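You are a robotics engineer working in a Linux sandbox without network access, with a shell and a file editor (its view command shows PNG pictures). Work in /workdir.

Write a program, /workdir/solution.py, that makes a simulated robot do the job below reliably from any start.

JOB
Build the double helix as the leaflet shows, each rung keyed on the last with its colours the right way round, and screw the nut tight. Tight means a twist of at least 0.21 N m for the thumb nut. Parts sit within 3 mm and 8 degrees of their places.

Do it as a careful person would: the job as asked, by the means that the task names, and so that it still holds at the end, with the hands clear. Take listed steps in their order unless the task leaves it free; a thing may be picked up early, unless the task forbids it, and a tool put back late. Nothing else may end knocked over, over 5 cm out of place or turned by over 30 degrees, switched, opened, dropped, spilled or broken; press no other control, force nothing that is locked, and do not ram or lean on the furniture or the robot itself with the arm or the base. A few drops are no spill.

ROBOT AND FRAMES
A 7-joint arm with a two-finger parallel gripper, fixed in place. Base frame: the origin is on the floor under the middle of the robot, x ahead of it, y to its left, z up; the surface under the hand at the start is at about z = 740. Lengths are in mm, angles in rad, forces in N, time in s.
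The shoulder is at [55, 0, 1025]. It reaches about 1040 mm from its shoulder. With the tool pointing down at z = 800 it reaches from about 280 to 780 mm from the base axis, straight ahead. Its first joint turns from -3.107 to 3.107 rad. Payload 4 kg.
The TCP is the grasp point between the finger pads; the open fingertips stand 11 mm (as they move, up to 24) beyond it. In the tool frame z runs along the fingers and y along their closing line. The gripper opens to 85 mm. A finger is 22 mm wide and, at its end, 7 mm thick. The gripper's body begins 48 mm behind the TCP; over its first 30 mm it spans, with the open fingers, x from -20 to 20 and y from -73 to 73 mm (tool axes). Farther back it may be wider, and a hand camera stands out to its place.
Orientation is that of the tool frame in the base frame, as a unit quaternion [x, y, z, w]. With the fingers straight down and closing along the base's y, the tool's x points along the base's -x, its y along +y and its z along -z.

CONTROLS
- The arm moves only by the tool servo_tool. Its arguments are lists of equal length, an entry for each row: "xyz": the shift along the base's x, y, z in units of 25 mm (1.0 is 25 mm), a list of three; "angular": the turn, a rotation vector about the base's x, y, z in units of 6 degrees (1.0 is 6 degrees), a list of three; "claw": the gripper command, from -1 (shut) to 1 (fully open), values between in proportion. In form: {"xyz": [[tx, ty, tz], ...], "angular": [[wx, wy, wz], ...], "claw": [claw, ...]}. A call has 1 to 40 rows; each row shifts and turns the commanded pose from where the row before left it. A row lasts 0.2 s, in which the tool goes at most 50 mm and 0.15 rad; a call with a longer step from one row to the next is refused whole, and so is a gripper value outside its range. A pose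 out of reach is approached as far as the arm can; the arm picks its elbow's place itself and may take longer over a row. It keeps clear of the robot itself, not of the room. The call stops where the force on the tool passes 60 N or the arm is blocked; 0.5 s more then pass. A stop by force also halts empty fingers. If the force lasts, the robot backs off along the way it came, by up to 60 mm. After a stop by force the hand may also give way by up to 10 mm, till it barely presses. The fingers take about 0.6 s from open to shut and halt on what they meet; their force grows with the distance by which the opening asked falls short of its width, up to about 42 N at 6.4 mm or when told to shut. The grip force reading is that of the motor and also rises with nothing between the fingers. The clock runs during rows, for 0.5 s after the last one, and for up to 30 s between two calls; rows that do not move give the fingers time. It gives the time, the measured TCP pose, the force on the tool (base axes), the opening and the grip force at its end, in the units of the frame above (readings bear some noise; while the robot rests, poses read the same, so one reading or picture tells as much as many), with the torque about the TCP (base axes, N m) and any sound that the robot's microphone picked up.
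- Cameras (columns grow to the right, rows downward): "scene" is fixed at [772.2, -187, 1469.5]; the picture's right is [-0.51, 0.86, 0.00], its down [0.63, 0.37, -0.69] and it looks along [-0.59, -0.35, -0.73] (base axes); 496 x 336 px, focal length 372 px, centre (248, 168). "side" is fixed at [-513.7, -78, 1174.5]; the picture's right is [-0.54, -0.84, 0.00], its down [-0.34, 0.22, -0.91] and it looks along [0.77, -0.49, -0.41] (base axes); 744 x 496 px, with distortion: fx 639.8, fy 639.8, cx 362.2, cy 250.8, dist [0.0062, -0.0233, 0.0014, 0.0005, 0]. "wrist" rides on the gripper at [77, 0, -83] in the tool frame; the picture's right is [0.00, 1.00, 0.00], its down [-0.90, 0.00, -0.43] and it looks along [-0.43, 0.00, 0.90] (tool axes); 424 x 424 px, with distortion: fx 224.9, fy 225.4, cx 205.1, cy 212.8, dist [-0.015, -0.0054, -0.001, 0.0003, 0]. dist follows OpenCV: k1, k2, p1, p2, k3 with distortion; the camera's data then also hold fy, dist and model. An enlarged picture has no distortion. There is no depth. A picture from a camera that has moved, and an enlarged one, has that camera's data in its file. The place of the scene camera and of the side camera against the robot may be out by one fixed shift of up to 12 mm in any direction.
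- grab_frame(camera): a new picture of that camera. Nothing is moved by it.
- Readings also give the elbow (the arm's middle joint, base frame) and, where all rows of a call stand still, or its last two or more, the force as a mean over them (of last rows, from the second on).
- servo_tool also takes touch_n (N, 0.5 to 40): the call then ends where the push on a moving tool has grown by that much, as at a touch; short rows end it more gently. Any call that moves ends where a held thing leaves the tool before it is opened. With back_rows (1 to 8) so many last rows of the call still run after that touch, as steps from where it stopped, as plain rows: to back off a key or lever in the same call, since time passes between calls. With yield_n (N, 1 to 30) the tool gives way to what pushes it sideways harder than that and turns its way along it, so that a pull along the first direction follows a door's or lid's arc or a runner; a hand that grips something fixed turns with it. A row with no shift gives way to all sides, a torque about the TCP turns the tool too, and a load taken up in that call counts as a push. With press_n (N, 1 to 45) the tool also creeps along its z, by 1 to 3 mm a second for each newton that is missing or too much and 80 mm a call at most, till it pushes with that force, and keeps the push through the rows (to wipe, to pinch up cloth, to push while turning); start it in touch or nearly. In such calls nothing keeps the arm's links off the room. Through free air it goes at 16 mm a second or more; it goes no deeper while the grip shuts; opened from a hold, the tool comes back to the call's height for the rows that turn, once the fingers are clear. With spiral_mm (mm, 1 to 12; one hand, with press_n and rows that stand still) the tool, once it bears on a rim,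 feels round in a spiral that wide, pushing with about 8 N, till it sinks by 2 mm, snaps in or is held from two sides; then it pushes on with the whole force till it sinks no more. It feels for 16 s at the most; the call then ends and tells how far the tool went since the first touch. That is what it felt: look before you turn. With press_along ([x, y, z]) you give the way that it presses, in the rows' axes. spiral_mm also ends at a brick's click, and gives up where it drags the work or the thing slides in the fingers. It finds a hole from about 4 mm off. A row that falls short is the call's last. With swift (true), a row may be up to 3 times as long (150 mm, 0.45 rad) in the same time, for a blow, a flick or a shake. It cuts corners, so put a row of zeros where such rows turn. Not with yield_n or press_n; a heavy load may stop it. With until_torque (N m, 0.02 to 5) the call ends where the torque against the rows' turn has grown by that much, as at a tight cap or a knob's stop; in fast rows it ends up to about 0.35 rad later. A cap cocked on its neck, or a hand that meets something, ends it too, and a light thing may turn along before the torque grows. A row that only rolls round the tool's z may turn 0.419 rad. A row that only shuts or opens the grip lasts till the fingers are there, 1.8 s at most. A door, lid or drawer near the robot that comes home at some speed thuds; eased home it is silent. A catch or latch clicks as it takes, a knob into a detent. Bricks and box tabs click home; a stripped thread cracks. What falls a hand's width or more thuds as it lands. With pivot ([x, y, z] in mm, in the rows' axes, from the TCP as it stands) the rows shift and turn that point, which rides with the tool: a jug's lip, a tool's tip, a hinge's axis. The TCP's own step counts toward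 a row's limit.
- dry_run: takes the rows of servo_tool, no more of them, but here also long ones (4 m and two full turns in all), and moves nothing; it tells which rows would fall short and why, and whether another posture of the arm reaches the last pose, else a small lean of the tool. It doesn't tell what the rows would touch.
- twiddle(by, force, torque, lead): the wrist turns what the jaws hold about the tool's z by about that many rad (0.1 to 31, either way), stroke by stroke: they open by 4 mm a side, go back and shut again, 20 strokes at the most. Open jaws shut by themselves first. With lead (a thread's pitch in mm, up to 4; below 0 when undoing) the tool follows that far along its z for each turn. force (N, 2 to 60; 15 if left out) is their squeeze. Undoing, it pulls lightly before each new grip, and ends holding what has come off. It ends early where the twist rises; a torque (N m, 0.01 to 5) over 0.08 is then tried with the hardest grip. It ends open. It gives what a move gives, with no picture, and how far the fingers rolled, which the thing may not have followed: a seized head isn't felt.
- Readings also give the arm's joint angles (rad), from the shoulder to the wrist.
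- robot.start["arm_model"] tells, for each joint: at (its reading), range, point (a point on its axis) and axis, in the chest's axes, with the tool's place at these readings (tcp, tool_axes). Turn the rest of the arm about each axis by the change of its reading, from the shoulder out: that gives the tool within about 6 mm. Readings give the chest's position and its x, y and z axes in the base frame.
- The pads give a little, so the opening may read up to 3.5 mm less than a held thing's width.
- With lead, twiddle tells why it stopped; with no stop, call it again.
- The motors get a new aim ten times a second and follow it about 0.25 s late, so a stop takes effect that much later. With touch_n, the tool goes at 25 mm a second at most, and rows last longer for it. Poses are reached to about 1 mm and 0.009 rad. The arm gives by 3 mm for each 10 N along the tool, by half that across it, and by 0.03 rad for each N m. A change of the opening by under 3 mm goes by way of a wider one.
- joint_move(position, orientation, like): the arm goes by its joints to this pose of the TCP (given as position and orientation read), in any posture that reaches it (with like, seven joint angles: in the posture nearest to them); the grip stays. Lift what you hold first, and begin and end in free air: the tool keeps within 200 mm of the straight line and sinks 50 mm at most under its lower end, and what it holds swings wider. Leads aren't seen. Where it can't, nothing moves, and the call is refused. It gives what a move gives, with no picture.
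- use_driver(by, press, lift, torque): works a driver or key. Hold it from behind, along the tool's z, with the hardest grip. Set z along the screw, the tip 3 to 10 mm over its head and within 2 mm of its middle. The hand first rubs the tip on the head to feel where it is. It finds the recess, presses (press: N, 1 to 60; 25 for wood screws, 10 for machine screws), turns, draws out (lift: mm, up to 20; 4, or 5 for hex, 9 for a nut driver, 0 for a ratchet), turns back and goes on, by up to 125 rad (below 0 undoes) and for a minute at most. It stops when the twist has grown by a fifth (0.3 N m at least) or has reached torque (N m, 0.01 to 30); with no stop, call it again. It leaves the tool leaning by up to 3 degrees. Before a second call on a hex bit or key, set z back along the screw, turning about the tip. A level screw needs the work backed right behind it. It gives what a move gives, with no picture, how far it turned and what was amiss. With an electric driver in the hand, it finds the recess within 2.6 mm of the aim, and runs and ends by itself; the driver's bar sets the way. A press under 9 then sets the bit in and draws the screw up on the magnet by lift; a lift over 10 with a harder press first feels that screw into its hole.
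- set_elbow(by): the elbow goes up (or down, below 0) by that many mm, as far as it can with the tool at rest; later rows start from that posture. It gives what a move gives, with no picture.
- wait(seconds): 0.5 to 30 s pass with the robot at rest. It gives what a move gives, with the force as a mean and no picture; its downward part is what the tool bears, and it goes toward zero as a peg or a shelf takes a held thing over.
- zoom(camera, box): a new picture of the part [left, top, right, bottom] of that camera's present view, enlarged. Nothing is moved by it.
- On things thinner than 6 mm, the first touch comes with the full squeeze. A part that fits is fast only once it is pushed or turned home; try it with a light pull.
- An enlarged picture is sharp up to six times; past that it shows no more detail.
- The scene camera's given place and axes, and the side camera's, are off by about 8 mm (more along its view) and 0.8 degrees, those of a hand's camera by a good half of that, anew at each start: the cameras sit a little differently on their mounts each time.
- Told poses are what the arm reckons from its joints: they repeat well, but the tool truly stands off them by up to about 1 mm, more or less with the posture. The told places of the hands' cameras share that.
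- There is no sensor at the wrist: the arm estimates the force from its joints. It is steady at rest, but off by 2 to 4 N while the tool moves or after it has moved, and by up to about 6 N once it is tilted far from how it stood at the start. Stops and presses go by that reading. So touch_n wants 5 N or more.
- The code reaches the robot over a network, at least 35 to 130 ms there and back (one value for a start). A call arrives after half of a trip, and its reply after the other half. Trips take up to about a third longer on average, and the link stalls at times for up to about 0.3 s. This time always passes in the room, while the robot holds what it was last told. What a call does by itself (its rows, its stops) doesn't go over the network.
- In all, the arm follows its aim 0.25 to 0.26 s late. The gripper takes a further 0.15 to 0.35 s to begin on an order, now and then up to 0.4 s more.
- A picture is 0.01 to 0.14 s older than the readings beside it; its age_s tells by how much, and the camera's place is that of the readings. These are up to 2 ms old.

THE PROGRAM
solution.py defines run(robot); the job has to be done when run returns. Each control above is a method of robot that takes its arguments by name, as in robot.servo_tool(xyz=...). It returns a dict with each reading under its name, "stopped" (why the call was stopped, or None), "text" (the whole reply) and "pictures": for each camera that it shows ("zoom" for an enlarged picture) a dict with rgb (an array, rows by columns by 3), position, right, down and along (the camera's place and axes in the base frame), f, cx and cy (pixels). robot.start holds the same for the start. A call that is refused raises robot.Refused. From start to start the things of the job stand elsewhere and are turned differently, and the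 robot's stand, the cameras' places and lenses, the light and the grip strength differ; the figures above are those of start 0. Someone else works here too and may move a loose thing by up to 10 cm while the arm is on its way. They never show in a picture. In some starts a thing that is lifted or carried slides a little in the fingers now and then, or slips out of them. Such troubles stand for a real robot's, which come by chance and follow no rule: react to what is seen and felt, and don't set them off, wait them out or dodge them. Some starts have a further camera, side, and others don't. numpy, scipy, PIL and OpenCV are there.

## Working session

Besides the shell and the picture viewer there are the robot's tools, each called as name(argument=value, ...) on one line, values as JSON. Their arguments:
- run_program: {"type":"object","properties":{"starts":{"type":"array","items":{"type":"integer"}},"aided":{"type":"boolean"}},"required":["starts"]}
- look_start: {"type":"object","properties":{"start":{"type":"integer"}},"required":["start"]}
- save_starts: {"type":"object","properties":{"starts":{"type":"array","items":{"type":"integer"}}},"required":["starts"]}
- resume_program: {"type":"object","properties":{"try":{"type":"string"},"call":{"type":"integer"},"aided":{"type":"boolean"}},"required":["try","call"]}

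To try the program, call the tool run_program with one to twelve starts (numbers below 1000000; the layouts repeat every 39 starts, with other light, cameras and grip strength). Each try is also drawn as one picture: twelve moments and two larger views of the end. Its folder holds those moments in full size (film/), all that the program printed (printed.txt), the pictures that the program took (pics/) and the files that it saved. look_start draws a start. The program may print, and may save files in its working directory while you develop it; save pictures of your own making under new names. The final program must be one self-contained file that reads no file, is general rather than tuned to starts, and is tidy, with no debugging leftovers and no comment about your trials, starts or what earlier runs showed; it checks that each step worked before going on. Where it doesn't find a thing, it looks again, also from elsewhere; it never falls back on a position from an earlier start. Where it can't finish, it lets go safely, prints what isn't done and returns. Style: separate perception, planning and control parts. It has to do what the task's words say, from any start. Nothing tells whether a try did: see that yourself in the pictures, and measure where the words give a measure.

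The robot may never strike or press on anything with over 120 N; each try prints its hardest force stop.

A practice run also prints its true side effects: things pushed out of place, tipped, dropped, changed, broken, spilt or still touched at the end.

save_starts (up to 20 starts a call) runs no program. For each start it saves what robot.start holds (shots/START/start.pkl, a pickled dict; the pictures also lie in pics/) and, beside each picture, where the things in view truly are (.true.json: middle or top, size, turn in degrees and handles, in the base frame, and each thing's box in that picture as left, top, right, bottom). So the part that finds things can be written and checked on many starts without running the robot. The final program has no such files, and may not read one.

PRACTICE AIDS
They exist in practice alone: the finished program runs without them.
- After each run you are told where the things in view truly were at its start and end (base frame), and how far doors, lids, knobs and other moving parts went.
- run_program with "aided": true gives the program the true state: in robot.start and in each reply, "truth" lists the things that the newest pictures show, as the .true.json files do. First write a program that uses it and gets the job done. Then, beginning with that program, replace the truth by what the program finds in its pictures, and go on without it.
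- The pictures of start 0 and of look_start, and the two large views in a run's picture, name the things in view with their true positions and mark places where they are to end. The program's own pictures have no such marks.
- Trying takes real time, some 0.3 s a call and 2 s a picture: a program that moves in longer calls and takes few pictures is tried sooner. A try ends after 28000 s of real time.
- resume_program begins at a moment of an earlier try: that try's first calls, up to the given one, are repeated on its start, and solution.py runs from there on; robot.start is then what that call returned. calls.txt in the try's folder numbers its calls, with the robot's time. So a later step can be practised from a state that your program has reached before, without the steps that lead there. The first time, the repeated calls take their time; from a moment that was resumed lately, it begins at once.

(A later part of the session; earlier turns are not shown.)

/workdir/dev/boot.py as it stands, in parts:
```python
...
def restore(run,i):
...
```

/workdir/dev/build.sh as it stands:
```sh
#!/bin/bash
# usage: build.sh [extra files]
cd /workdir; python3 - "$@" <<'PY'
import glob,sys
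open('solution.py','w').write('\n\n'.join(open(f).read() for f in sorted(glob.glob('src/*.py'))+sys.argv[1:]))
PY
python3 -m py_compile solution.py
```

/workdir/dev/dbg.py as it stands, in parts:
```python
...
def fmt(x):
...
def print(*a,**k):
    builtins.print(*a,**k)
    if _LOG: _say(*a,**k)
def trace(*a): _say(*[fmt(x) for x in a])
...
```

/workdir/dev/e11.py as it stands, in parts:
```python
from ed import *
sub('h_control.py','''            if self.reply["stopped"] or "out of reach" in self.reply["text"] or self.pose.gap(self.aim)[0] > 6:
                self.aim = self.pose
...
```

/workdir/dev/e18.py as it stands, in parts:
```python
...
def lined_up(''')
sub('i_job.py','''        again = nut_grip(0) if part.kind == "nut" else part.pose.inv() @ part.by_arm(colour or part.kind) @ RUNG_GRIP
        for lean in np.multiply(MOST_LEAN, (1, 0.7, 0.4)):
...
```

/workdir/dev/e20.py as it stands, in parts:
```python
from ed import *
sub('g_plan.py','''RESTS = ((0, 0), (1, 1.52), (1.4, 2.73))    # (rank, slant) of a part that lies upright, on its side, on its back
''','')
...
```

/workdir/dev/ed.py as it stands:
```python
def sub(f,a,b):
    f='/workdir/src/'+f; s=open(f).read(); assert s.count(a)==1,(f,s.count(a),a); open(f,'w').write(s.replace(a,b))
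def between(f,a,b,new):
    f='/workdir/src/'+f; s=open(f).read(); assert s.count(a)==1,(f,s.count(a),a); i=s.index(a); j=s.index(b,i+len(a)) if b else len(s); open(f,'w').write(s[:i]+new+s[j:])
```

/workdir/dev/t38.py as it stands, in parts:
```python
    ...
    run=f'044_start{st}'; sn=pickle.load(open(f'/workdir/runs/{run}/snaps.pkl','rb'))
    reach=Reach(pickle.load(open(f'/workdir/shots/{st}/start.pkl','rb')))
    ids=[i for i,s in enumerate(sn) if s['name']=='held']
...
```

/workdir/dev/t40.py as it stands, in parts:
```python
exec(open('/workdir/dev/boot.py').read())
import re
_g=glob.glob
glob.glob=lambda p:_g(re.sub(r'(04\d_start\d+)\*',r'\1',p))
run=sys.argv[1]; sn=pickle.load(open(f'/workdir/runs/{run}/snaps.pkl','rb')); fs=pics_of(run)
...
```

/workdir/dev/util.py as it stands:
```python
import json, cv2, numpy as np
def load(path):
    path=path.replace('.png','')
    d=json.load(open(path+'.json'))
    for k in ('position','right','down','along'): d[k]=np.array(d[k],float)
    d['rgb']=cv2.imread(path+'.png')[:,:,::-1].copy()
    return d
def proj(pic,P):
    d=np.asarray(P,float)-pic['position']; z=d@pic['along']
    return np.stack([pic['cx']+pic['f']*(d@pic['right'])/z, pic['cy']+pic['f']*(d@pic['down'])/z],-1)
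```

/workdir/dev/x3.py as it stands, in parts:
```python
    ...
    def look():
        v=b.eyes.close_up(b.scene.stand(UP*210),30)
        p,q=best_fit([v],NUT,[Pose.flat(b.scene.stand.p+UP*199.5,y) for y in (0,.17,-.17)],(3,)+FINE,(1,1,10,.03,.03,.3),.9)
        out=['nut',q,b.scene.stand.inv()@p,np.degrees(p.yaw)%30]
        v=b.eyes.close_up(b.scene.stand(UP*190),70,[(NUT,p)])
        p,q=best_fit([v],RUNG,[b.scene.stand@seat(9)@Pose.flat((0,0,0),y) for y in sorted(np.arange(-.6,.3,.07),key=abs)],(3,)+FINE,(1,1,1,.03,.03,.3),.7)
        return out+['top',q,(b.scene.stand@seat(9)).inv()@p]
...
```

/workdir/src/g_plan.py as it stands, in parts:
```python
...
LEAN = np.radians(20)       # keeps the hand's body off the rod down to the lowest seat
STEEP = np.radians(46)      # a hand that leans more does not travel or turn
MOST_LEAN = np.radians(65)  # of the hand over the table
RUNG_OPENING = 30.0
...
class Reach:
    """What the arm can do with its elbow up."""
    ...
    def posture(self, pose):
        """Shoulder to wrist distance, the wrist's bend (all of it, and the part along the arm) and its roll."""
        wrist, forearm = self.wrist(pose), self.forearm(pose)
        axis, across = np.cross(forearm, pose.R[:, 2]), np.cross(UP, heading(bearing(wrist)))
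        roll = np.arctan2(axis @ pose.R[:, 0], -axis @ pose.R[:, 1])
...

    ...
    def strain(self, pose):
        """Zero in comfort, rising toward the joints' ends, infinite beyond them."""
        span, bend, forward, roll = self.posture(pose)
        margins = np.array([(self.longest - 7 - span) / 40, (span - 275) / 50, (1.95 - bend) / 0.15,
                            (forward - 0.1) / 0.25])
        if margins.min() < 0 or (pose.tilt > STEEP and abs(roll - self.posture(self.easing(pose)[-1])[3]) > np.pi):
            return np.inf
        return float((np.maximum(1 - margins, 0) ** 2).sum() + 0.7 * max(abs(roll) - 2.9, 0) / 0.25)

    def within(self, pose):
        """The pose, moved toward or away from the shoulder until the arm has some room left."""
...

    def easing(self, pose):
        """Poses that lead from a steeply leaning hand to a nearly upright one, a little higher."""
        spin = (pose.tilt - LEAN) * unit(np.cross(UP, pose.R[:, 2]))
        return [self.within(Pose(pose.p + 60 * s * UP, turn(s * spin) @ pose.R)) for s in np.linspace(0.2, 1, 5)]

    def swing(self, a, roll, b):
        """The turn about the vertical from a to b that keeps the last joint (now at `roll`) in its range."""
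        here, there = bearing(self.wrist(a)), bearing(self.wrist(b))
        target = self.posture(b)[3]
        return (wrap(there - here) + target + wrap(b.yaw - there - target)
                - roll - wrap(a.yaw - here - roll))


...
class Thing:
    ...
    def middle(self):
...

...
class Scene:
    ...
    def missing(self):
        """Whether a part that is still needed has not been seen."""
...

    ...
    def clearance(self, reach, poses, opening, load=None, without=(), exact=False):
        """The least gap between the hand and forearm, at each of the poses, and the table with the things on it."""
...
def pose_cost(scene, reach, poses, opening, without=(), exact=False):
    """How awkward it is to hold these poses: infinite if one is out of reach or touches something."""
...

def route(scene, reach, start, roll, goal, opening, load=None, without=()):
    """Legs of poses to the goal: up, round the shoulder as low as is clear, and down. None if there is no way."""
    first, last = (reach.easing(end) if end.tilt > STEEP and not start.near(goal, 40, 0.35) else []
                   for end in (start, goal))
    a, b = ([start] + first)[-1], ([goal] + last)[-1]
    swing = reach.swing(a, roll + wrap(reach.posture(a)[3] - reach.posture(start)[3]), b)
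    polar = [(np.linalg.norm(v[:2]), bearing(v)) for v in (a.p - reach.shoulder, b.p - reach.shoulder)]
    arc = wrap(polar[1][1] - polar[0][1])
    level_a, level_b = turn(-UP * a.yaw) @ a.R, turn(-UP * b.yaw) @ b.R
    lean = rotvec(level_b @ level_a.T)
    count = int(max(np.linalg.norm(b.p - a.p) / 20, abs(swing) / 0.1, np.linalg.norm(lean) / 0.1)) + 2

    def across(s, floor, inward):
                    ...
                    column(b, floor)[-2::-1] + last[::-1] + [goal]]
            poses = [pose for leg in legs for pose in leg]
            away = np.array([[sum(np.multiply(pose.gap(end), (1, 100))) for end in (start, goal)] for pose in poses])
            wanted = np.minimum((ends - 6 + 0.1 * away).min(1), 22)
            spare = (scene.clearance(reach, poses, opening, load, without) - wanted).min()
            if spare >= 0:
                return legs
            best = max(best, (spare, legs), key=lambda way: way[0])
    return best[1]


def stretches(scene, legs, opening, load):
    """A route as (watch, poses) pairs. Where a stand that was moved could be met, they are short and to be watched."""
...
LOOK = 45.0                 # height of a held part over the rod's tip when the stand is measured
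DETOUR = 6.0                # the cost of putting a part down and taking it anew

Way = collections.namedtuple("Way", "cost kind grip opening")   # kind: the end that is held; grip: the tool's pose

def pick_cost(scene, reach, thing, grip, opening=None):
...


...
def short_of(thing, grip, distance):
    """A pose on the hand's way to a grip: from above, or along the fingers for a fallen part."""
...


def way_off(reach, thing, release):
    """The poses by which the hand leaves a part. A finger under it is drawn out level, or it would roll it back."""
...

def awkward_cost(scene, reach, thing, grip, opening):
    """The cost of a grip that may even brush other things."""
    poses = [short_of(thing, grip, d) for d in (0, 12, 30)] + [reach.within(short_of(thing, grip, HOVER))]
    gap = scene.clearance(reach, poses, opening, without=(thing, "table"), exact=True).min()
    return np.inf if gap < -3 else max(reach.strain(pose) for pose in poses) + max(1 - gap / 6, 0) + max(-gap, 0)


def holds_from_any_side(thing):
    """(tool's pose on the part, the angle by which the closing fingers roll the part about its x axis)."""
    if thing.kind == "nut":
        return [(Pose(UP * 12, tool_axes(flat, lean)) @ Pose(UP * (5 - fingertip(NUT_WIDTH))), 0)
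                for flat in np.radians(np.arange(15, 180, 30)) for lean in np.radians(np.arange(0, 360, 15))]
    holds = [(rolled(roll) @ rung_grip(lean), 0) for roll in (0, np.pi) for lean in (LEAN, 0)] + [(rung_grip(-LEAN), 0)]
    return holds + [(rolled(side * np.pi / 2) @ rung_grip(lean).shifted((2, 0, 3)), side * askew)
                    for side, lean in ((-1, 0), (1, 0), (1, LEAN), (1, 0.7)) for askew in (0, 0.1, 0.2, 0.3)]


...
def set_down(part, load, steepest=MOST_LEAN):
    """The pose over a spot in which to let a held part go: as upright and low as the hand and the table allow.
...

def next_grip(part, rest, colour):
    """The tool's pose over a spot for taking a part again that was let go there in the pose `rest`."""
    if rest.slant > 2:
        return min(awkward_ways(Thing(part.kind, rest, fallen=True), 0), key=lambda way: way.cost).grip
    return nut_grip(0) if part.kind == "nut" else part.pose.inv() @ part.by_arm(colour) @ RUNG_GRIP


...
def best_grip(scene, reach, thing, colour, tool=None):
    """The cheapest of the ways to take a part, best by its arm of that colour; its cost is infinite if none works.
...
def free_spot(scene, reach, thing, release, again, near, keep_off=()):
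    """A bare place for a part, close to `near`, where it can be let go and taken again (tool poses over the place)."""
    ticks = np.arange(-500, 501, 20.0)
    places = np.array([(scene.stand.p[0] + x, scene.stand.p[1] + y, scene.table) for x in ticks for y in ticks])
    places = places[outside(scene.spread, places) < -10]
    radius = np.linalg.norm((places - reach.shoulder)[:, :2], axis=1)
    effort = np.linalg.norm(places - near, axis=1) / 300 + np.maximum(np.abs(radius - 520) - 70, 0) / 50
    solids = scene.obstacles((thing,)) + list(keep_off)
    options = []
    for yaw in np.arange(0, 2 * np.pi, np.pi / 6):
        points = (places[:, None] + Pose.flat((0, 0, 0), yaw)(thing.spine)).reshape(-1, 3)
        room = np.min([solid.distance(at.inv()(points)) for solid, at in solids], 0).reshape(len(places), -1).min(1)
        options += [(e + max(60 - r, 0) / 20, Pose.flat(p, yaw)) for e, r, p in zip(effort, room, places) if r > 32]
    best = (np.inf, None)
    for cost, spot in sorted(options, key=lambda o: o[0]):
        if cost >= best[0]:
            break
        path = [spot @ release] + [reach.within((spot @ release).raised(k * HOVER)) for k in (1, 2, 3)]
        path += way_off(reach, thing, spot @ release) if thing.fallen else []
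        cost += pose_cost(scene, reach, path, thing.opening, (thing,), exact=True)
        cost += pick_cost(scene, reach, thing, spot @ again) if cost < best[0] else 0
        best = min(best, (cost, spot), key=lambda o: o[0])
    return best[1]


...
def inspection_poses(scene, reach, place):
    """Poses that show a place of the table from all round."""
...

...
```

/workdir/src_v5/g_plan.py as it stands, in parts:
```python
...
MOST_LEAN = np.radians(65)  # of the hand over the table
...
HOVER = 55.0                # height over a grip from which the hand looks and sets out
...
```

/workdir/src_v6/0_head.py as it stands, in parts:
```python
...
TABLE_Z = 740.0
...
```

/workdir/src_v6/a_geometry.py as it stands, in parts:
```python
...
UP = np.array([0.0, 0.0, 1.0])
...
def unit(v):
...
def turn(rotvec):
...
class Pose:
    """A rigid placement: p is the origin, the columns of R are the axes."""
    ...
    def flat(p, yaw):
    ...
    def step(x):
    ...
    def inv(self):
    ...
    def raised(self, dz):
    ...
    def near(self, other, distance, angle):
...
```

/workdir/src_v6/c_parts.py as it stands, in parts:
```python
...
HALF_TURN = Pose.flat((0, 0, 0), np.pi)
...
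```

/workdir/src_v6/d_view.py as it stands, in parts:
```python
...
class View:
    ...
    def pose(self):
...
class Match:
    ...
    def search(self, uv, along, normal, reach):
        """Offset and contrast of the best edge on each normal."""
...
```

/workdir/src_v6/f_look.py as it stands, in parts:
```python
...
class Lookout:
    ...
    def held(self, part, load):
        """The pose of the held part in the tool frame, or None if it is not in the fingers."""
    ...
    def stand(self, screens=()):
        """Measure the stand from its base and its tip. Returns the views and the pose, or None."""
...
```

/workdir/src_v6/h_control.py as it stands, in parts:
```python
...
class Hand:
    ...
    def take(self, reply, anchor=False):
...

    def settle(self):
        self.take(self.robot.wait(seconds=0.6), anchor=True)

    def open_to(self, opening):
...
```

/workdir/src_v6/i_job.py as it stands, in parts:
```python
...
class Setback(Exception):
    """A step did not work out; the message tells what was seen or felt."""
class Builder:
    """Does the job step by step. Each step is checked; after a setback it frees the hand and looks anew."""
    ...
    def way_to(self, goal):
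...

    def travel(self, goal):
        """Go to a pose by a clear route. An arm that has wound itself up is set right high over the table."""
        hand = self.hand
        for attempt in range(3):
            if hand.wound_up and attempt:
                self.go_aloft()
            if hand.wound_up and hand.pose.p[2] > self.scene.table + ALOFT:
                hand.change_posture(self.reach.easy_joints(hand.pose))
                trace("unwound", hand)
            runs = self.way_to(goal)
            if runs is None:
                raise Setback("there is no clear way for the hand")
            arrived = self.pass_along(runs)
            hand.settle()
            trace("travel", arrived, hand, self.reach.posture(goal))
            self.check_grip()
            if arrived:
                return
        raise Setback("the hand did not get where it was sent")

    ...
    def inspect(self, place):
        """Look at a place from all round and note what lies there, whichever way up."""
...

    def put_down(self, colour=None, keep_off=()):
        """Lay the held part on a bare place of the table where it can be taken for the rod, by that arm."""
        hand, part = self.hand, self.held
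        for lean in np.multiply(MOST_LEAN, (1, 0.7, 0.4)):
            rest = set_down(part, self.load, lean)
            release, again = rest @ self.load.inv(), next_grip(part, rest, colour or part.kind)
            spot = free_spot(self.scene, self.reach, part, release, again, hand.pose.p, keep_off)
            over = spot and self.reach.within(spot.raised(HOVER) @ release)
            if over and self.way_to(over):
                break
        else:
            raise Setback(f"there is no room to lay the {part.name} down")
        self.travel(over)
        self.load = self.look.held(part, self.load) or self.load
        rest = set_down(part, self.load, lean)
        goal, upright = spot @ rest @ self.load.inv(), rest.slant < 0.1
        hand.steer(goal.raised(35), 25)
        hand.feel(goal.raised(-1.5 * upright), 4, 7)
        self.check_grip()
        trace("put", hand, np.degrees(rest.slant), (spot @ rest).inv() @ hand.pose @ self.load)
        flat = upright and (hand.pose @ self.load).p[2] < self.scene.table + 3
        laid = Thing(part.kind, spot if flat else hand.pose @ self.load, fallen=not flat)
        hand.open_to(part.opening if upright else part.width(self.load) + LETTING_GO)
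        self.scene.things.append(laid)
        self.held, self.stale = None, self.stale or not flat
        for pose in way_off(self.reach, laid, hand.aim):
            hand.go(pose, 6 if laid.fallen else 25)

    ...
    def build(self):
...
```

View /workdir/runs/046_start1/film.png

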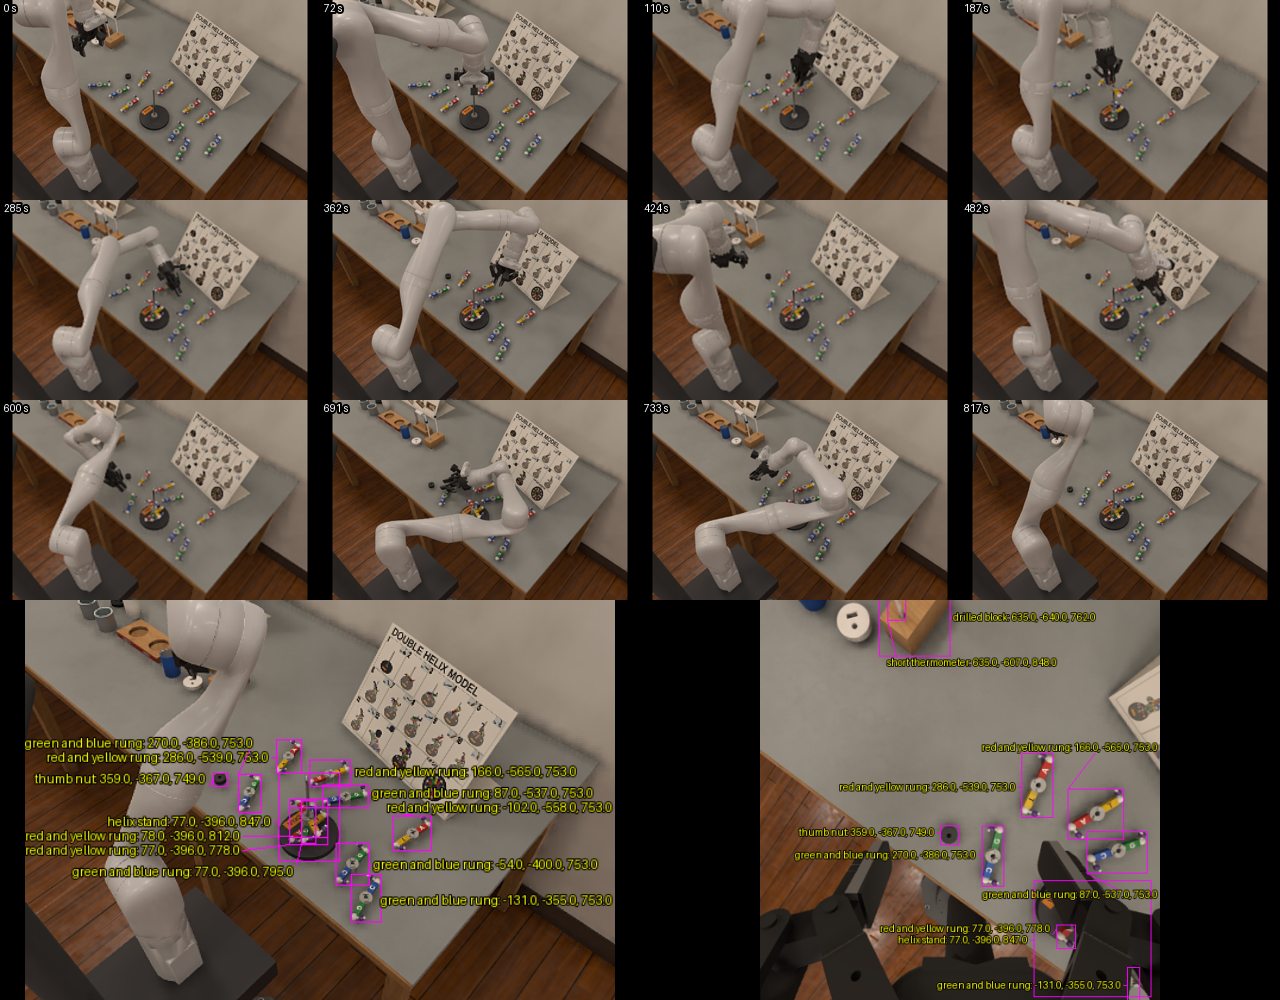

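```bash
cd /workdir && cat > dev/t41.py <<'EOF'
import re,sys,glob,numpy as np
for f in sorted(glob.glob(f'/workdir/runs/{sys.argv[1]}_*/trace.txt')):
    rows=[]
    for l in open(f,errors='ignore'):
        m=re.search(r't(\d+) <([-\d. ]+)\|([-\d. ]+)> .* j\[([-\d. ]+)\]',l)
        if not m: continue
        p=np.array(m[2].split(),float); r=np.array(m[3].split(),float); j=np.array(m[4].split(),float)
        out=np.arctan2(p[1],p[0]-55)
        # elbow direction
        e=np.array([np.sin(j[1])*np.cos(j[0]),np.sin(j[1])*np.sin(j[0]),np.cos(j[1])])*420
        side=-e[0]*np.sin(out)+e[1]*np.cos(out)
        rows.append((int(m[1]),p[2],np.hypot(r[0],r[1]),j[1],j[2],1025+e[2],side,l.startswith('unwound')))
    a=np.array(rows); low=a[:,1]<1010
    k=np.argmin(a[:,5])
    print(f.split('/')[-2],'n',len(a),'wound&low',int(((abs(a[:,4])>1.2)&low).sum()),'unwound',int(a[:,7].sum()),'min elbow %.0f at t%d tilt %.0f j2 %.1f j3 %.1f'%(a[k,5],a[k,0],a[k,2],a[k,3],a[k,4]),'| min elbow unwound %.0f'%a[abs(a[:,4])<=1.2,5].min(),'max|j3| steep %.1f'%max([0]+list(abs(a[a[:,2]>40,4]))))
EOF
python dev/t41.py 041; python dev/t41.py 046; python dev/t41.py 045; grep -a -h -B1 -A1 "^unwound" runs/041_*/trace.txt | cut -c1-150 | head -30
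```

```text
046_start0 n 126 wound&low 5 unwound 0 min elbow 971 at t800 tilt 63 j2 1.7 j3 -1.4 | min elbow unwound 1096 max|j3| steep 1.4
046_start1 n 118 wound&low 20 unwound 0 min elbow 930 at t739 tilt 63 j2 -1.8 j3 1.7 | min elbow unwound 1055 max|j3| steep 2.6
046_start11 n 97 wound&low 0 unwound 0 min elbow 1096 at t652 tilt 50 j2 1.4 j3 0.2 | min elbow unwound 1096 max|j3| steep 0.5
046_start12 n 104 wound&low 0 unwound 0 min elbow 1013 at t756 tilt 64 j2 1.6 j3 -1.1 | min elbow unwound 1013 max|j3| steep 1.2
046_start2 n 72 wound&low 0 unwound 0 min elbow 1096 at t387 tilt 60 j2 1.4 j3 1.0 | min elbow unwound 1096 max|j3| steep 1.0
046_start3 n 48 wound&low 0 unwound 0 min elbow 1137 at t287 tilt 60 j2 1.3 j3 0.4 | min elbow unwound 1137 max|j3| steep 0.4
046_start4 n 127 wound&low 9 unwound 0 min elbow 1013 at t863 tilt 63 j2 1.6 j3 1.2 | min elbow unwound 1013 max|j3| steep 2.8
046_start5 n 72 wound&low 6 unwound 0 min elbow 1055 at t428 tilt 60 j2 1.5 j3 1.0 | min elbow unwound 1055 max|j3| steep 2.5
046_start6 n 226 wound&low 41 unwound 2 min elbow 889 at t671 tilt 63 j2 -1.9 j3 1.7 | min elbow unwound 1096 max|j3| steep 3.1
046_start7 n 56 wound&low 0 unwound 0 min elbow 1055 at t249 tilt 60 j2 1.5 j3 0.5 | min elbow unwound 1055 max|j3| steep 1.0
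046_start8 n 137 wound&low 21 unwound 1 min elbow 1055 at t394 tilt 63 j2 1.5 j3 1.1 | min elbow unwound 1055 max|j3| steep 2.7
046_start9 n 137 wound&low 38 unwound 1 min elbow 1096 at t274 tilt 60 j2 1.4 j3 1.1 | min elbow unwound 1096 max|j3| steep 3.0
045_start0 n 110 wound&low 3 unwound 0 min elbow 1096 at t385 tilt 24 j2 1.4 j3 -1.1 | min elbow unwound 1096 max|j3| steep 1.0
045_start10 n 125 wound&low 0 unwound 1 min elbow 1096 at t477 tilt 43 j2 1.4 j3 1.1 | min elbow unwound 1096 max|j3| steep 1.1
045_start11 n 107 wound&low 0 unwound 2 min elbow 1055 at t767 tilt 53 j2 1.5 j3 0.7 | min elbow unwound 1055 max|j3| steep 1.5
045_start12 n 110 wound&low 0 unwound 0 min elbow 1096 at t318 tilt 43 j2 1.4 j3 -1.2 | min elbow unwound 1096 max|j3| steep 1.2
045_start2 n 119 wound&low 8 unwound 0 min elbow 1096 at t694 tilt 60 j2 1.4 j3 1.0 | min elbow unwound 1096 max|j3| steep 2.5
045_start3 n 139 wound&low 0 unwound 0 min elbow 1096 at t503 tilt 24 j2 1.4 j3 -0.5 | min elbow unwound 1096 max|j3| steep 1.0
045_start4 n 109 wound&low 24 unwound 0 min elbow 1096 at t449 tilt 60 j2 1.4 j3 1.0 | min elbow unwound 1096 max|j3| steep 2.6
045_start7 n 122 wound&low 0 unwound 0 min elbow 1096 at t580 tilt 43 j2 1.4 j3 -0.3 | min elbow unwound 1096 max|j3| steep 0.6grep: runs/041_*/trace.txt: No such file or directory
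```

```bash
cd /workdir && ls runs | tail -45 | head -12; python dev/t41.py 040; python dev/t41.py 039; cat > dev/t42.py <<'EOF'
exec(open('/workdir/dev/boot.py').read())
import re
_g=glob.glob
glob.glob=lambda p:_g(re.sub(r'(04\d_start\d+)\*',r'\1',p))
for st,i in ((2,136),(3,96),(5,154),(7,112),(11,161)):
    run=f'046_start{st}'
    reach=Reach(pickle.load(open(f'/workdir/shots/{st}/start.pkl','rb')))
    look,name,(part,ld)=restore(run,i); scene=look.scene; hand=look.eyes.hand
    ld=look.held(part,ld)
    for lean in np.multiply(MOST_LEAN,(1,0.7,0.4)):
        t=time.time()
        rest=set_down(part,ld,lean); release,again=rest@ld.inv(),next_grip(part,rest,part.kind)
        spot=free_spot(scene,reach,part,release,again,hand.pose.p)
        ok=spot and route(scene,reach,hand.aim,hand.roll,reach.within(spot.raised(HOVER)@release),hand.opening,ld)
        print(st,'slant %.0f tilt %.0f again %.0f'%tuple(np.degrees([rest.slant,release.tilt,again.tilt])),'none' if spot is None else fmt(spot)+('ok' if ok else 'NOROUTE'),'%.1fs'%(time.time()-t))
    print('   start clearance',scene.clearance(reach,[hand.aim]+reach.easing(hand.aim),hand.opening,ld).round(0))
EOF
python dev/t42.py
```

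```text
041_start22
041_start23
041_start24
041_start25
041_start26
041_start27
041_start28
041_start29
041_start30
041_start31
042_start23
042_start28
040_start39 n 104 wound&low 4 unwound 0 min elbow 1137 at t561 tilt 12 j2 1.3 j3 -1.0 | min elbow unwound 1137 max|j3| steep 0.3
040_start58 n 109 wound&low 0 unwound 0 min elbow 1177 at t694 tilt 11 j2 1.2 j3 -0.4 | min elbow unwound 1177 max|j3| steep 0.2
040_start78 n 107 wound&low 6 unwound 0 min elbow 1137 at t194 tilt 20 j2 1.3 j3 -1.3 | min elbow unwound 1137 max|j3| steep 0.5
040_start79 n 109 wound&low 2 unwound 0 min elbow 1177 at t280 tilt 20 j2 1.2 j3 0.1 | min elbow unwound 1177 max|j3| steep 0.3
040_start80 n 115 wound&low 0 unwound 0 min elbow 1137 at t697 tilt 23 j2 1.3 j3 -0.7 | min elbow unwound 1137 max|j3| steep 0.4
040_start81 n 92 wound&low 0 unwound 0 min elbow 1177 at t380 tilt 20 j2 1.2 j3 0.2 | min elbow unwound 1177 max|j3| steep 0.0
040_start82 n 103 wound&low 0 unwound 0 min elbow 1137 at t656 tilt 0 j2 1.3 j3 0.0 | min elbow unwound 1137 max|j3| steep 0.3
040_start83 n 90 wound&low 0 unwound 0 min elbow 1177 at t177 tilt 20 j2 1.2 j3 0.5 | min elbow unwound 1177 max|j3| steep 0.3
040_start84 n 122 wound&low 4 unwound 1 min elbow 1137 at t292 tilt 20 j2 1.3 j3 -0.1 | min elbow unwound 1137 max|j3| steep 0.4
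040_start85 n 94 wound&low 0 unwound 0 min elbow 1216 at t186 tilt 20 j2 1.1 j3 0.0 | min elbow unwound 1216 max|j3| steep 0.1
040_start86 n 98 wound&low 0 unwound 0 min elbow 1177 at t96 tilt 20 j2 1.2 j3 -0.7 | min elbow unwound 1177 max|j3| steep 0.3
040_start87 n 94 wound&low 0 unwound 0 min elbow 1216 at t307 tilt 20 j2 1.1 j3 -0.4 | min elbow unwound 1216 max|j3| steep 0.4
held 0.79 23.50 <-27.8 1.0 17.3|-1.1 19.0 -1.4>
2 slant 160 tilt 23 again 59 none 1.1s
2 slant 160 tilt 23 again 59 none 1.1s
2 slant 160 tilt 23 again 59 none 1.1s
   start clearance [38. 45. 53. 62. 72. 81.]
held 0.83 26.50 <-26.2 8.2 34.7|86.3 15.6 2.5>
3 slant 33 tilt 60 again 20 <202.3 -578.9 740.4|0.0 0.0 -120.0>NOROUTE 0.9s
3 slant 52 tilt 43 again 20 <222.3 -558.9 740.4|0.0 0.0 -120.0>NOROUTE 0.6s
3 slant 87 tilt 11 again 20 <22.3 -558.9 740.4|0.0 0.0 150.0>NOROUTE 0.5s
   start clearance [10. 12.  7.  3. -2. -8.]
held 0.97 52.53 <-25.0 11.1 32.8|87.1 17.6 -0.5>
5 slant 31 tilt 60 again 20 <360.5 -156.1 739.2|0.0 0.0 60.0>NOROUTE 4.1s
5 slant 50 tilt 43 again 20 <540.5 -196.1 739.2|0.0 0.0 -30.0>NOROUTE 1.0s
5 slant 84 tilt 14 again 20 <340.5 -376.1 739.2|0.0 0.0 -60.0>NOROUTE 0.6s
   start clearance [10. 10.  8.  5.  3.  1.]
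held 0.98 40.50 <-16.0 10.9 41.2|83.8 33.4 -0.6>
7 slant 35 tilt 60 again 20 none 4.5s
7 slant 83 tilt 34 again 20 <47.8 -456.4 740.4|0.0 0.0 -150.0>NOROUTE 0.5s
7 slant 85 tilt 26 again 20 <47.8 -456.4 740.4|0.0 0.0 -150.0>NOROUTE 0.5s
   start clearance [ 5.  5.  2. -1. -4. -6.]
held 0.71 18.50 <-27.2 10.2 27.3|74.0 19.7 -0.0>
11 slant 44 tilt 60 again 20 <332.3 -528.5 739.0|0.0 0.0 -90.0>NOROUTE 2.7s
11 slant 83 tilt 26 again 20 <-7.7 -528.5 739.0|0.0 0.0 -90.0>NOROUTE 0.5s
11 slant 83 tilt 26 again 20 <-7.7 -528.5 739.0|0.0 0.0 -90.0>NOROUTE 0.5s
   start clearance [18. 19. 16. 13.  9.  5.]
```

```bash
cd /workdir && grep -a -h "^CYCLE" runs/04[456]_*/trace.txt | grep -v nut | python -c "
import sys,re
rows=[]
for l in sys.stdin:
    m=re.search(r'from (\d+) let go (\d+) com ([\d.]+) to (\d+)',l)
    if m and int(m[2])<80: rows.append((int(m[2]),float(m[3]),int(m[1]),int(m[4])))
for r in sorted(rows):
    if r[2]>20: print(r)
"; grep -a -h "^put" runs/0[234]*/trace.txt | awk '{print $(NF-5)}' | sort -n | awk '$1>3' | tr '\n' ' ' | cut -c1-900
```

```text
(30, 15.6, 86, 0)
(31, 16.3, 156, 0)
(31, 16.9, 156, 0)
(31, 17.0, 156, 0)
(32, 16.5, 156, 0)
(32, 16.9, 156, 0)
(32, 17.0, 156, 0)
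(32, 23.5, 155, 86)
(36, 17.1, 156, 0)
(37, 16.8, 156, 0)
(47, 17.6, 156, 0)
(49, 16.4, 156, 0)
(49, 17.6, 86, 0)
(50, 17.3, 156, 0)
(50, 17.8, 156, 0)
23.04 23.08 23.09 23.10 23.15 23.16 23.23 23.25 23.25 23.26 23.26 23.44 23.48 23.61 29.88 30.60 31.02 31.19 31.26 31.96 32.00 32.63 36.30 36.79 41.57 41.61 41.65 41.66 41.69 41.70 41.76 41.78 41.78 41.78 41.80 41.80 41.81 41.82 41.82 41.82 41.86 41.89 41.92 41.92 41.92 41.93 41.95 41.96 42.00 42.01 42.01 42.02 42.06 42.08 42.17 42.17 42.22 42.23 42.25 42.30 42.31 42.36 42.37 42.72 46.62 47.02 49.12 49.41 49.97 50.11 50.36 61.03 61.41 61.59 61.60 61.76 61.77 61.80 61.88 61.93 61.94 61.95 61.97 61.99 62.00 62.02 62.03 62.05 62.07 62.12 62.14 62.15 62.16 62.16 62.16 62.17 62.17 62.17 62.18 62.18 62.19 62.19 62.20 62.20 62.20 62.21 62.23 62.23 62.24 62.25 62.26 62.26 62.27 62.28 62.29 62.29 62.30 62.30 62.31 62.32 62.33 62.33 62.36 62.37 62.37 62.38 62.38 62.39 62.39 62.39 62.45 62.45 62.45 62.48 62.49 62.50 62.50 62.50 62.52 62.53 62.53 62.54 62.55 62.55 62.56 62.56 62.58 62.58 62.58 62.60 
```

```bash
cd /workdir && cp -r src src_v7 && cat > dev/e21.py <<'EOF'
from ed import *
sub('g_plan.py','''STEEP = np.radians(46)      # a hand that leans more does not travel or turn
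''','''STEEP = np.radians(46)      # a hand that leans more goes only up and down
TILTING = 280.0             # the height over the table at which the hand takes on a steep lean and gives it up
''')
sub('g_plan.py','''self.posture(self.easing(pose)[-1])[3])''','''self.posture(self.eased(pose))[3])''')
between('g_plan.py','    def easing(','    def swing(','''    def eased(self, pose, share=1.0):
        """A steeply leaning hand, raised over everything and brought by that share to a slight lean."""
        spin = share * (pose.tilt - LEAN) * unit(np.cross(UP, pose.R[:, 2]))
        return self.within(Pose((*pose.p[:2], max(pose.p[2], TABLE_Z + TILTING)), turn(spin) @ pose.R))

    def easing(self, pose):
        """The poses by which the hand gives up a steep lean; none if it has no such lean."""
        if pose.tilt <= STEEP:
            return []
        column = [self.within(pose.raised(dz)) for dz in np.arange(30, TABLE_Z + TILTING - pose.p[2], 30)]
        return column + [self.eased(pose, share) for share in np.linspace(0, 1, 6)]

''')
sub('g_plan.py','''    first, last = (reach.easing(end) if end.tilt > STEEP and not start.near(goal, 40, 0.35) else []
                   for end in (start, goal))
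''','''    first, last = ([], []) if in_line(start, goal) else (reach.easing(start), reach.easing(goal))
''')
sub('g_plan.py','''def route(scene,''','''def in_line(a, b):
    """Whether two poses lie about one over the other and are turned alike."""
    return a.raised(b.p[2] - a.p[2]).near(b, 100, 0.35)


def route(scene,''')
between('g_plan.py','def awkward_cost(','def holds_from_any_side(','''def awkward_cost(scene, reach, thing, grip, opening):
    """The cost of a grip that may even brush other things."""
    poses = [short_of(thing, grip, d) for d in (0, 12, 30)] + [reach.within(short_of(thing, grip, HOVER))]
    gap = scene.clearance(reach, poses, opening, without=(thing, "table"), exact=True).min()
    cost = np.inf if gap < -3 else max(reach.strain(pose) for pose in poses) + max(1 - gap / 6, 0) + max(-gap, 0)
    if np.isfinite(cost) and grip.tilt > STEEP:
        cost += pose_cost(scene, reach, reach.easing(poses[-1]), opening, (thing,), exact=True)
    return cost


''')
sub('g_plan.py','''def next_grip(''','''def rests_to_try(scene, part, load):
    """Poses in which to let a held part go, the best first. The hand leans steeply only where less may not do."""
    steep, gentle, slight = (set_down(part, load, lean) for lean in (MOST_LEAN, STEEP, 0.45))
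    return [gentle, steep, slight] if gentle.slant < TIPPING and len(scene.tried) < 2 else [steep, gentle, slight]


def next_grip(''')
sub('g_plan.py','''DETOUR = 6.0                # the cost of putting a part down and taking it anew
''','''DETOUR = 6.0                # the cost of putting a part down and taking it anew
TIPPING = np.radians(52)    # a part that is let go at a smaller slant comes to lie upright
''')
between('g_plan.py','''        path = [spot @ release] + [reach.within(''','''    return best[1]


def viewpoints''','''        goal = spot @ release
        cost += pose_cost(scene, reach, [goal], thing.opening, (thing,), exact=True)
        if cost < best[0]:
            path = reach.easing(goal) or [reach.within(goal.raised(k * HOVER)) for k in (1, 2, 3)]
            path += way_off(reach, thing, goal) if thing.fallen else []
            cost += pose_cost(scene, reach, path, thing.opening, (thing,), exact=True)
        if cost < best[0]:
            cost += min(pick_cost(scene, reach, thing, spot @ again), DETOUR)
        best = min(best, (cost, spot), key=lambda o: o[0])
''')
sub('h_control.py','''    def settle(self):''','''    def raise_elbow(self):
        self.take(self.robot.set_elbow(by=400), anchor=True)

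    def settle(self):''')
sub('i_job.py','''    def travel(self, goal):
        """Go to a pose by a clear route. An arm that has wound itself up is set right high over the table."""
        hand = self.hand
        for attempt in range(3):
            if hand.wound_up and attempt:
''','''    def travel(self, goal):
        """Go to a pose. Leaning the hand steeply swings the elbow down, so that is raised before the hand sinks."""
        if goal.tilt > STEEP and not in_line(self.hand.pose, goal):
            self.move_to(self.reach.eased(goal, 0))
            self.hand.raise_elbow()
            trace("elbow", self.hand)
        self.move_to(goal)

    def move_to(self, goal):
        """Go to a pose by a clear route. An arm that has wound itself up is set right high over the table."""
        hand = self.hand
        for attempt in range(3):
            if hand.wound_up and (attempt or goal.tilt > STEEP):
''')
between('i_job.py','    def put_down(','''        goal, upright = spot @ rest''','''    def place_for(self, colour, keep_off):
        """A spot for the held part, its pose over that spot when it is let go, and the tool's pose above it."""
        for rest in rests_to_try(self.scene, self.held, self.load):
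            release, again = rest @ self.load.inv(), next_grip(self.held, rest, colour)
            spot = free_spot(self.scene, self.reach, self.held, release, again, self.hand.pose.p, keep_off)
            over = spot and self.reach.within(spot.raised(HOVER) @ release)
            if over and self.way_to(over):
                return spot, rest, over
        raise Setback(f"there is no room to lay the {self.held.name} down")

    def put_down(self, colour=None, keep_off=()):
        """Lay the held part on a bare place of the table where it can be taken for the rod, by that arm."""
        hand, part = self.hand, self.held
        for _ in range(3):
            spot, rest, over = self.place_for(colour or part.kind, keep_off)
            self.travel(over)
            planned, self.load = self.load, self.look.held(part, self.load) or self.load
            if self.load.near(planned, 3, 0.07):
                break
''')
EOF
PYTHONPATH=dev python dev/e21.py; dev/build.sh dev/dbg.py; cat > dev/t42.py <<'EOF'
exec(open('/workdir/dev/boot.py').read())
import re
_g=glob.glob
glob.glob=lambda p:_g(re.sub(r'(04\d_start\d+)\*',r'\1',p))
for st,i in ((2,136),(3,96),(5,154),(7,112),(11,161)):
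    run=f'046_start{st}'
    reach=Reach(pickle.load(open(f'/workdir/shots/{st}/start.pkl','rb')))
    look,name,(part,ld)=restore(run,i); scene=look.scene; hand=look.eyes.hand
    ld=look.held(part,ld)
    for rest in rests_to_try(scene,part,ld):
        t=time.time()
        release,again=rest@ld.inv(),next_grip(part,rest,part.kind)
        spot=free_spot(scene,reach,part,release,again,hand.pose.p)
        over=spot and reach.within(spot.raised(HOVER)@release)
        ok=spot and route(scene,reach,hand.aim,hand.roll,over,hand.opening,ld)
        print(st,'slant %.0f tilt %.0f again %.0f'%tuple(np.degrees([rest.slant,release.tilt,again.tilt])),'none' if spot is None else fmt(spot)+('ok' if ok else 'NOROUTE'),'%.1fs'%(time.time()-t), spot and pick_cost(scene,reach,part,spot@again), spot and over.tilt>STEEP and in_line(reach.eased(over,0),over))
    print('   start clearance',scene.clearance(reach,[hand.aim]+reach.easing(hand.aim),hand.opening,ld).round(0))
    look,name,(thing,)=restore(run,i-1); scene=look.scene; thing=min(scene.things,key=lambda t:t.pose.gap(thing.pose)[0])
    t=time.time(); w=best_grip(scene,reach,thing,thing.kind); print('   grip',w.cost,w.grip and fmt(w.grip),'%.1fs'%(time.time()-t))
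EOF
python dev/t42.py
```

```text
held 0.79 23.50 <-27.8 1.0 17.3|-1.1 19.0 -1.4>
2 slant 160 tilt 23 again 59 <324.4 -505.9 739.5|0.0 0.0 60.0>ok 0.9s inf False
2 slant 160 tilt 23 again 59 <324.4 -505.9 739.5|0.0 0.0 60.0>ok 0.9s inf False
2 slant 160 tilt 23 again 59 <324.4 -505.9 739.5|0.0 0.0 60.0>ok 0.9s inf False
   start clearance [38.]
   grip 16.57684581999114 <303.0 -512.6 774.7|23.2 10.9 100.6> 0.2s
held 0.83 26.50 <-26.2 8.2 34.7|86.3 15.6 2.5>
3 slant 50 tilt 46 again 20 <202.3 -578.9 740.4|0.0 0.0 -120.0>ok 0.1s 0.26416129383966797 False
3 slant 33 tilt 60 again 20 <202.3 -578.9 740.4|0.0 0.0 -120.0>ok 0.1s 0.26416129383966797 True
3 slant 87 tilt 11 again 20 <22.3 -558.9 740.4|0.0 0.0 150.0>ok 0.1s 0.0 False
   start clearance [10. 15. 16. 33. 46. 54. 69. 65. 64. 67. 62. 57. 52. 46.]
   grip 14.904835077854045 <9.2 -533.7 770.9|-55.1 3.8 -101.7> 0.2s
held 0.97 52.53 <-25.0 11.1 32.8|87.1 17.6 -0.5>
5 slant 48 tilt 46 again 20 <540.5 -176.1 739.2|0.0 0.0 -30.0>ok 0.2s 0.18291836609180764 False
5 slant 31 tilt 60 again 20 <340.5 -156.1 739.2|0.0 0.0 60.0>ok 0.9s 0.0 False
5 slant 84 tilt 14 again 20 <340.5 -376.1 739.2|0.0 0.0 -60.0>ok 0.1s 0.0007150155640476006 False
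   start clearance [10. 12. 14. 33. 60. 66. 66. 67. 69. 66. 63. 60. 57. 55.]
   grip 14.70152982602585 <377.5 -141.6 770.9|-54.9 3.9 137.6> 0.1s
held 0.98 40.50 <-16.0 10.9 41.2|83.8 33.4 -0.6>
7 slant 35 tilt 60 again 20 <67.8 -436.4 740.4|0.0 0.0 60.0>ok 0.9s inf True
7 slant 53 tilt 46 again 20 <47.8 -456.4 740.4|0.0 0.0 -120.0>ok 0.3s 0.0 False
7 slant 86 tilt 23 again 20 <47.8 -456.4 740.4|0.0 0.0 -150.0>ok 0.1s 0.0 False
   start clearance [ 5.  7.  8. 28. 55. 61. 61. 62. 64. 60. 56. 53. 50. 48.]
   grip 14.728790020527343 <199.5 -420.8 771.1|-57.4 14.1 94.3> 0.1s
held 0.71 18.50 <-27.2 10.2 27.3|74.0 19.7 -0.0>
11 slant 44 tilt 60 again 20 <332.3 -528.5 739.0|0.0 0.0 -90.0>ok 0.3s 0.6891709999682718 True
11 slant 61 tilt 46 again 20 <312.3 -528.5 739.0|0.0 0.0 -90.0>ok 0.5s 0.5849627635212705 False
11 slant 85 tilt 23 again 20 <-7.7 -528.5 739.0|0.0 0.0 -90.0>ok 0.1s 0.0 False
   start clearance [18. 22. 26. 33. 26. 36. 32. 40. 42. 55. 70. 73. 64. 59.]
   grip 16.24204233556905 <15.7 -602.0 770.8|-49.4 5.3 -102.2> 0.5s
```

```bash
cd /workdir && cat > dev/e22.py <<'EOF'
from ed import *
sub('g_plan.py','STEEP = np.radians(46) ','STEEP = np.radians(44) ')
sub('g_plan.py','''The hand leans steeply only where less may not do."""
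    steep, gentle, slight = (set_down(part, load, lean) for lean in (MOST_LEAN, STEEP, 0.45))
    return [gentle, steep, slight] if gentle.slant < TIPPING and len(scene.tried) < 2 else [steep, gentle, slight]
''','''The hand leans all the way only if less may not do."""
    full, part_way, slight = (set_down(part, load, share * MOST_LEAN) for share in (1, 0.72, 0.4))
    return [part_way, full, slight] if part_way.slant < TIPPING and len(scene.tried) < 2 else [full, part_way, slight]
''')
EOF
PYTHONPATH=dev python dev/e22.py; cat > dev/t43.py <<'EOF'
exec(open('/workdir/dev/boot.py').read())
import re
_g=glob.glob
glob.glob=lambda p:_g(re.sub(r'(04\d_start\d+)\*',r'\1',p))
st,i=2,136
run=f'046_start{st}'
reach=Reach(pickle.load(open(f'/workdir/shots/{st}/start.pkl','rb')))
look,name,(part,ld)=restore(run,i); scene=look.scene; hand=look.eyes.hand
ld=look.held(part,ld)
rest=rests_to_try(scene,part,ld)[0]
release,again=rest@ld.inv(),next_grip(part,rest,part.kind)
print(fmt(release),fmt(again))
for p in ((324,-505),(300,-430),(130,-480),(400,-400)):
  for yaw in range(0,360,30):
    spot=Pose.flat((*p,740),np.radians(yaw))
    print(p,yaw,'rel %.1f'%reach.strain(spot@release),'again %.1f %.1f'%(reach.strain(spot@again),reach.strain(spot@again@HALF_TURN)),np.round(reach.posture(spot@again),2),scene.clearance(reach,[spot@again],30,without=('table',)).round(0))
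import collections
cnt=collections.Counter()
_pc=pick_cost
def pick_cost(*a):
    c=_pc(*a); cnt[np.isfinite(c)]+=1; return c
free_spot(scene,reach,part,release,again,hand.pose.p); print(cnt)
EOF
python dev/t43.py
```

```text
held 0.79 23.50 <-27.8 1.0 17.3|-1.1 19.0 -1.4>
<29.6 -5.5 36.2|20.0 11.1 5.2> <33.5 18.5 30.6|58.9 -2.9 162.8>
(324, -505) 0 rel 0.3 again inf inf [460.57   0.99  -0.04   1.96] [-65.]
(324, -505) 30 rel 0.0 again inf inf [329.2    1.15  -0.75   1.54] [24.]
(324, -505) 60 rel 0.0 again inf inf [297.1    1.28  -0.9    1.74] [20.]
(324, -505) 90 rel 0.0 again inf inf [396.49   1.01  -0.23   1.54] [-24.]
(324, -505) 120 rel 0.0 again 0.0 0.0 [544.7    1.22   0.44   1.1 ] [-14.]
(324, -505) 150 rel 0.7 again 0.0 0.0 [685.12   1.74   0.72   0.91] [-24.]
(324, -505) 180 rel 1.0 again inf inf [793.1    2.32   0.6    0.9 ] [-65.]
(324, -505) 210 rel 0.0 again inf inf [856.01   2.47   0.61   1.37] [-11.]
(324, -505) 240 rel 0.0 again inf inf [867.67   2.47   0.6    1.93] [-24.]
(324, -505) 270 rel 0.0 again inf inf [827.     2.31   0.6    2.39] [-19.]
(324, -505) 300 rel 0.0 again inf inf [737.85   2.05   0.58   2.7 ] [-53.]
(324, -505) 330 rel 0.3 again inf 0.0 [609.7    1.33   0.51   2.34] [-96.]
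(300, -430) 0 rel 0.0 again inf inf [405.58   1.02  -0.02   1.76] [-97.]
(300, -430) 30 rel 0.0 again inf inf [267.52   1.33  -0.75   1.34] [-17.]
(300, -430) 60 rel 0.0 again inf inf [223.88   1.63  -0.95   1.86] [55.]
(300, -430) 90 rel 0.0 again inf inf [325.43   1.07  -0.28   1.81] [23.]
(300, -430) 120 rel 0.1 again 0.0 0.0 [473.25   1.15   0.4    1.31] [-12.]
(300, -430) 150 rel inf again 0.0 0.0 [610.46   1.55   0.76   1.11] [-24.]
(300, -430) 180 rel inf again inf inf [715.66   2.08   0.77   1.1 ] [-46.]
(300, -430) 210 rel 0.7 again inf inf [777.88   2.46   0.61   1.37] [11.]
(300, -430) 240 rel 0.0 again inf inf [791.54   2.46   0.61   1.89] [19.]
(300, -430) 270 rel 0.0 again inf inf [755.49   2.33   0.61   2.33] [7.]
(300, -430) 300 rel 0.0 again 0.0 0.0 [672.83   1.74   0.75   2.29] [-79.]
(300, -430) 330 rel 0.0 again 0.0 0.0 [551.36   1.28   0.53   2.16] [-122.]
(130, -480) 0 rel 0.0 again inf inf [299.32   1.17  -0.53   1.39] [1.]
(130, -480) 30 rel 0.0 again inf inf [213.26   1.73  -0.99   1.62] [9.]
(130, -480) 60 rel 0.0 again inf inf [279.15   1.21  -0.53   1.97] [22.]
(130, -480) 90 rel 0.0 again 0.2 inf [422.17   1.06   0.23   1.45] [6.]
(130, -480) 120 rel inf again 0.0 0.0 [565.25   1.4    0.69   1.16] [1.]
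(130, -480) 150 rel inf again 0.3 0.3 [681.12   1.88   0.82   1.12] [-24.]
(130, -480) 180 rel inf again inf inf [756.81   2.43   0.61   1.23] [-21.]
(130, -480) 210 rel 0.0 again inf inf [785.41   2.48   0.61   1.73] [-33.]
(130, -480) 240 rel 0.0 again inf inf [764.48   2.38   0.61   2.21] [-38.]
(130, -480) 270 rel 0.0 again 0.3 0.3 [695.79   1.88   0.77   2.28] [-17.]
(130, -480) 300 rel 0.0 again 0.0 0.0 [585.53   1.4    0.63   2.2 ] [-23.]
(130, -480) 330 rel 0.0 again inf 0.5 [445.46   1.06   0.18   1.9 ] [-21.]
(400, -400) 0 rel 0.0 again inf 0.3 [487.58   1.08   0.22   2.04] [-185.]
(400, -400) 30 rel 0.0 again inf inf [340.77   1.08  -0.48   1.53] [-104.]
(400, -400) 60 rel 0.0 again inf inf [250.83   1.51  -1.     1.59] [40.]
(400, -400) 90 rel 0.0 again inf inf [303.92   1.17  -0.58   1.85] [51.]
(400, -400) 120 rel 0.0 again 0.4 inf [443.38   1.06   0.18   1.38] [37.]
(400, -400) 150 rel 0.6 again 0.0 0.0 [589.62   1.43   0.66   1.08] [20.]
(400, -400) 180 rel inf again inf inf [710.69   1.98   0.75   0.99] [21.]
(400, -400) 210 rel 0.9 again inf inf [791.64   2.42   0.61   1.17] [34.]
(400, -400) 240 rel 0.0 again inf inf [824.56   2.48   0.61   1.7 ] [-10.]
(400, -400) 270 rel 0.0 again inf inf [806.5    2.39   0.61   2.2 ] [-92.]
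(400, -400) 300 rel 0.0 again inf inf [739.07   2.18   0.59   2.56] [-176.]
(400, -400) 330 rel 0.0 again 0.0 0.0 [628.62   1.48   0.65   2.31] [-219.]
Counter({np.False_: 185})
```

```bash
cd /workdir && cat > dev/x13.py <<'EOF'
REAL=unrest
def one(b,thing,rule,f):
    global unrest
    scene=b.scene
    unrest=f
    try:
        before=thing.pose.slant
        scene.tried=[]
        b.take(thing,thing.kind); load=b.load; scene.tried=[load]*2
        b.put_down(); laid=scene.things[-1]
    finally:
        unrest=REAL; scene.tried=[]
    b.travel(inspection_poses(scene,b.reach,laid.middle)[0]); b.hand.open_to(85)
    things=b.inspect(laid.middle); b.stale=scene.missing()
    near=min(things,key=lambda t:np.linalg.norm(t.middle-laid.middle),default=None)
    trace('CYCLE',thing.kind,rule,'from %.0f'%np.degrees(before),'let go %.0f com %.1f'%(np.degrees(laid.pose.slant),laid.middle[2]-scene.table),
          'none' if near is None else 'to %.0f moved %.0f'%(np.degrees(near.pose.slant),np.linalg.norm((near.middle-laid.middle)[:2])),load,'missing' if b.stale else '')
    return near
def flip(b,nut,back,tries):
    scene=b.scene
    try:
        while b.held is not None or b.hand.claw==-1 or b.stale: b.step()
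        thing=min((t for t in scene.things if (t.kind=='nut')==nut and not t.fallen),key=lambda t:best_grip(scene,b.reach,t,t.kind).cost)
        for _ in range(tries):
            if thing is None or b.stale or thing.pose.slant>(2 if back else 1): return
            if thing.pose.slant<1: thing=one(b,thing,'to side',lambda p,s,h:abs(s-1.57)+0.03*(h-10))
            else: thing=one(b,thing,'to back',lambda p,s,h:abs(s-3.14)+0.03*(h-10))
    except b.mishaps as e:
        print('Setback',e); b.stale=True
def run(robot):
    b=Builder(robot); scene=b.scene
    for _ in range(60):
        if scene.levels>=6: break
        try: b.step()
        except b.mishaps as e:
            print('Setback',e); b.stale=True
    k=int(abs(scene.stand.p[0]))
    flip(b,False,True,4)
    if k%2: flip(b,False,False,1)
    else: flip(b,True,True,3)
    trace('DRILL OVER',[(t.kind,np.degrees(t.pose.slant)) for t in scene.things])
    b.stale=True
    b.build()
    print('Done' if b.tight else 'Not done')
EOF
dev/build.sh dev/dbg.py dev/x13.py
```

```text
(no output)
```

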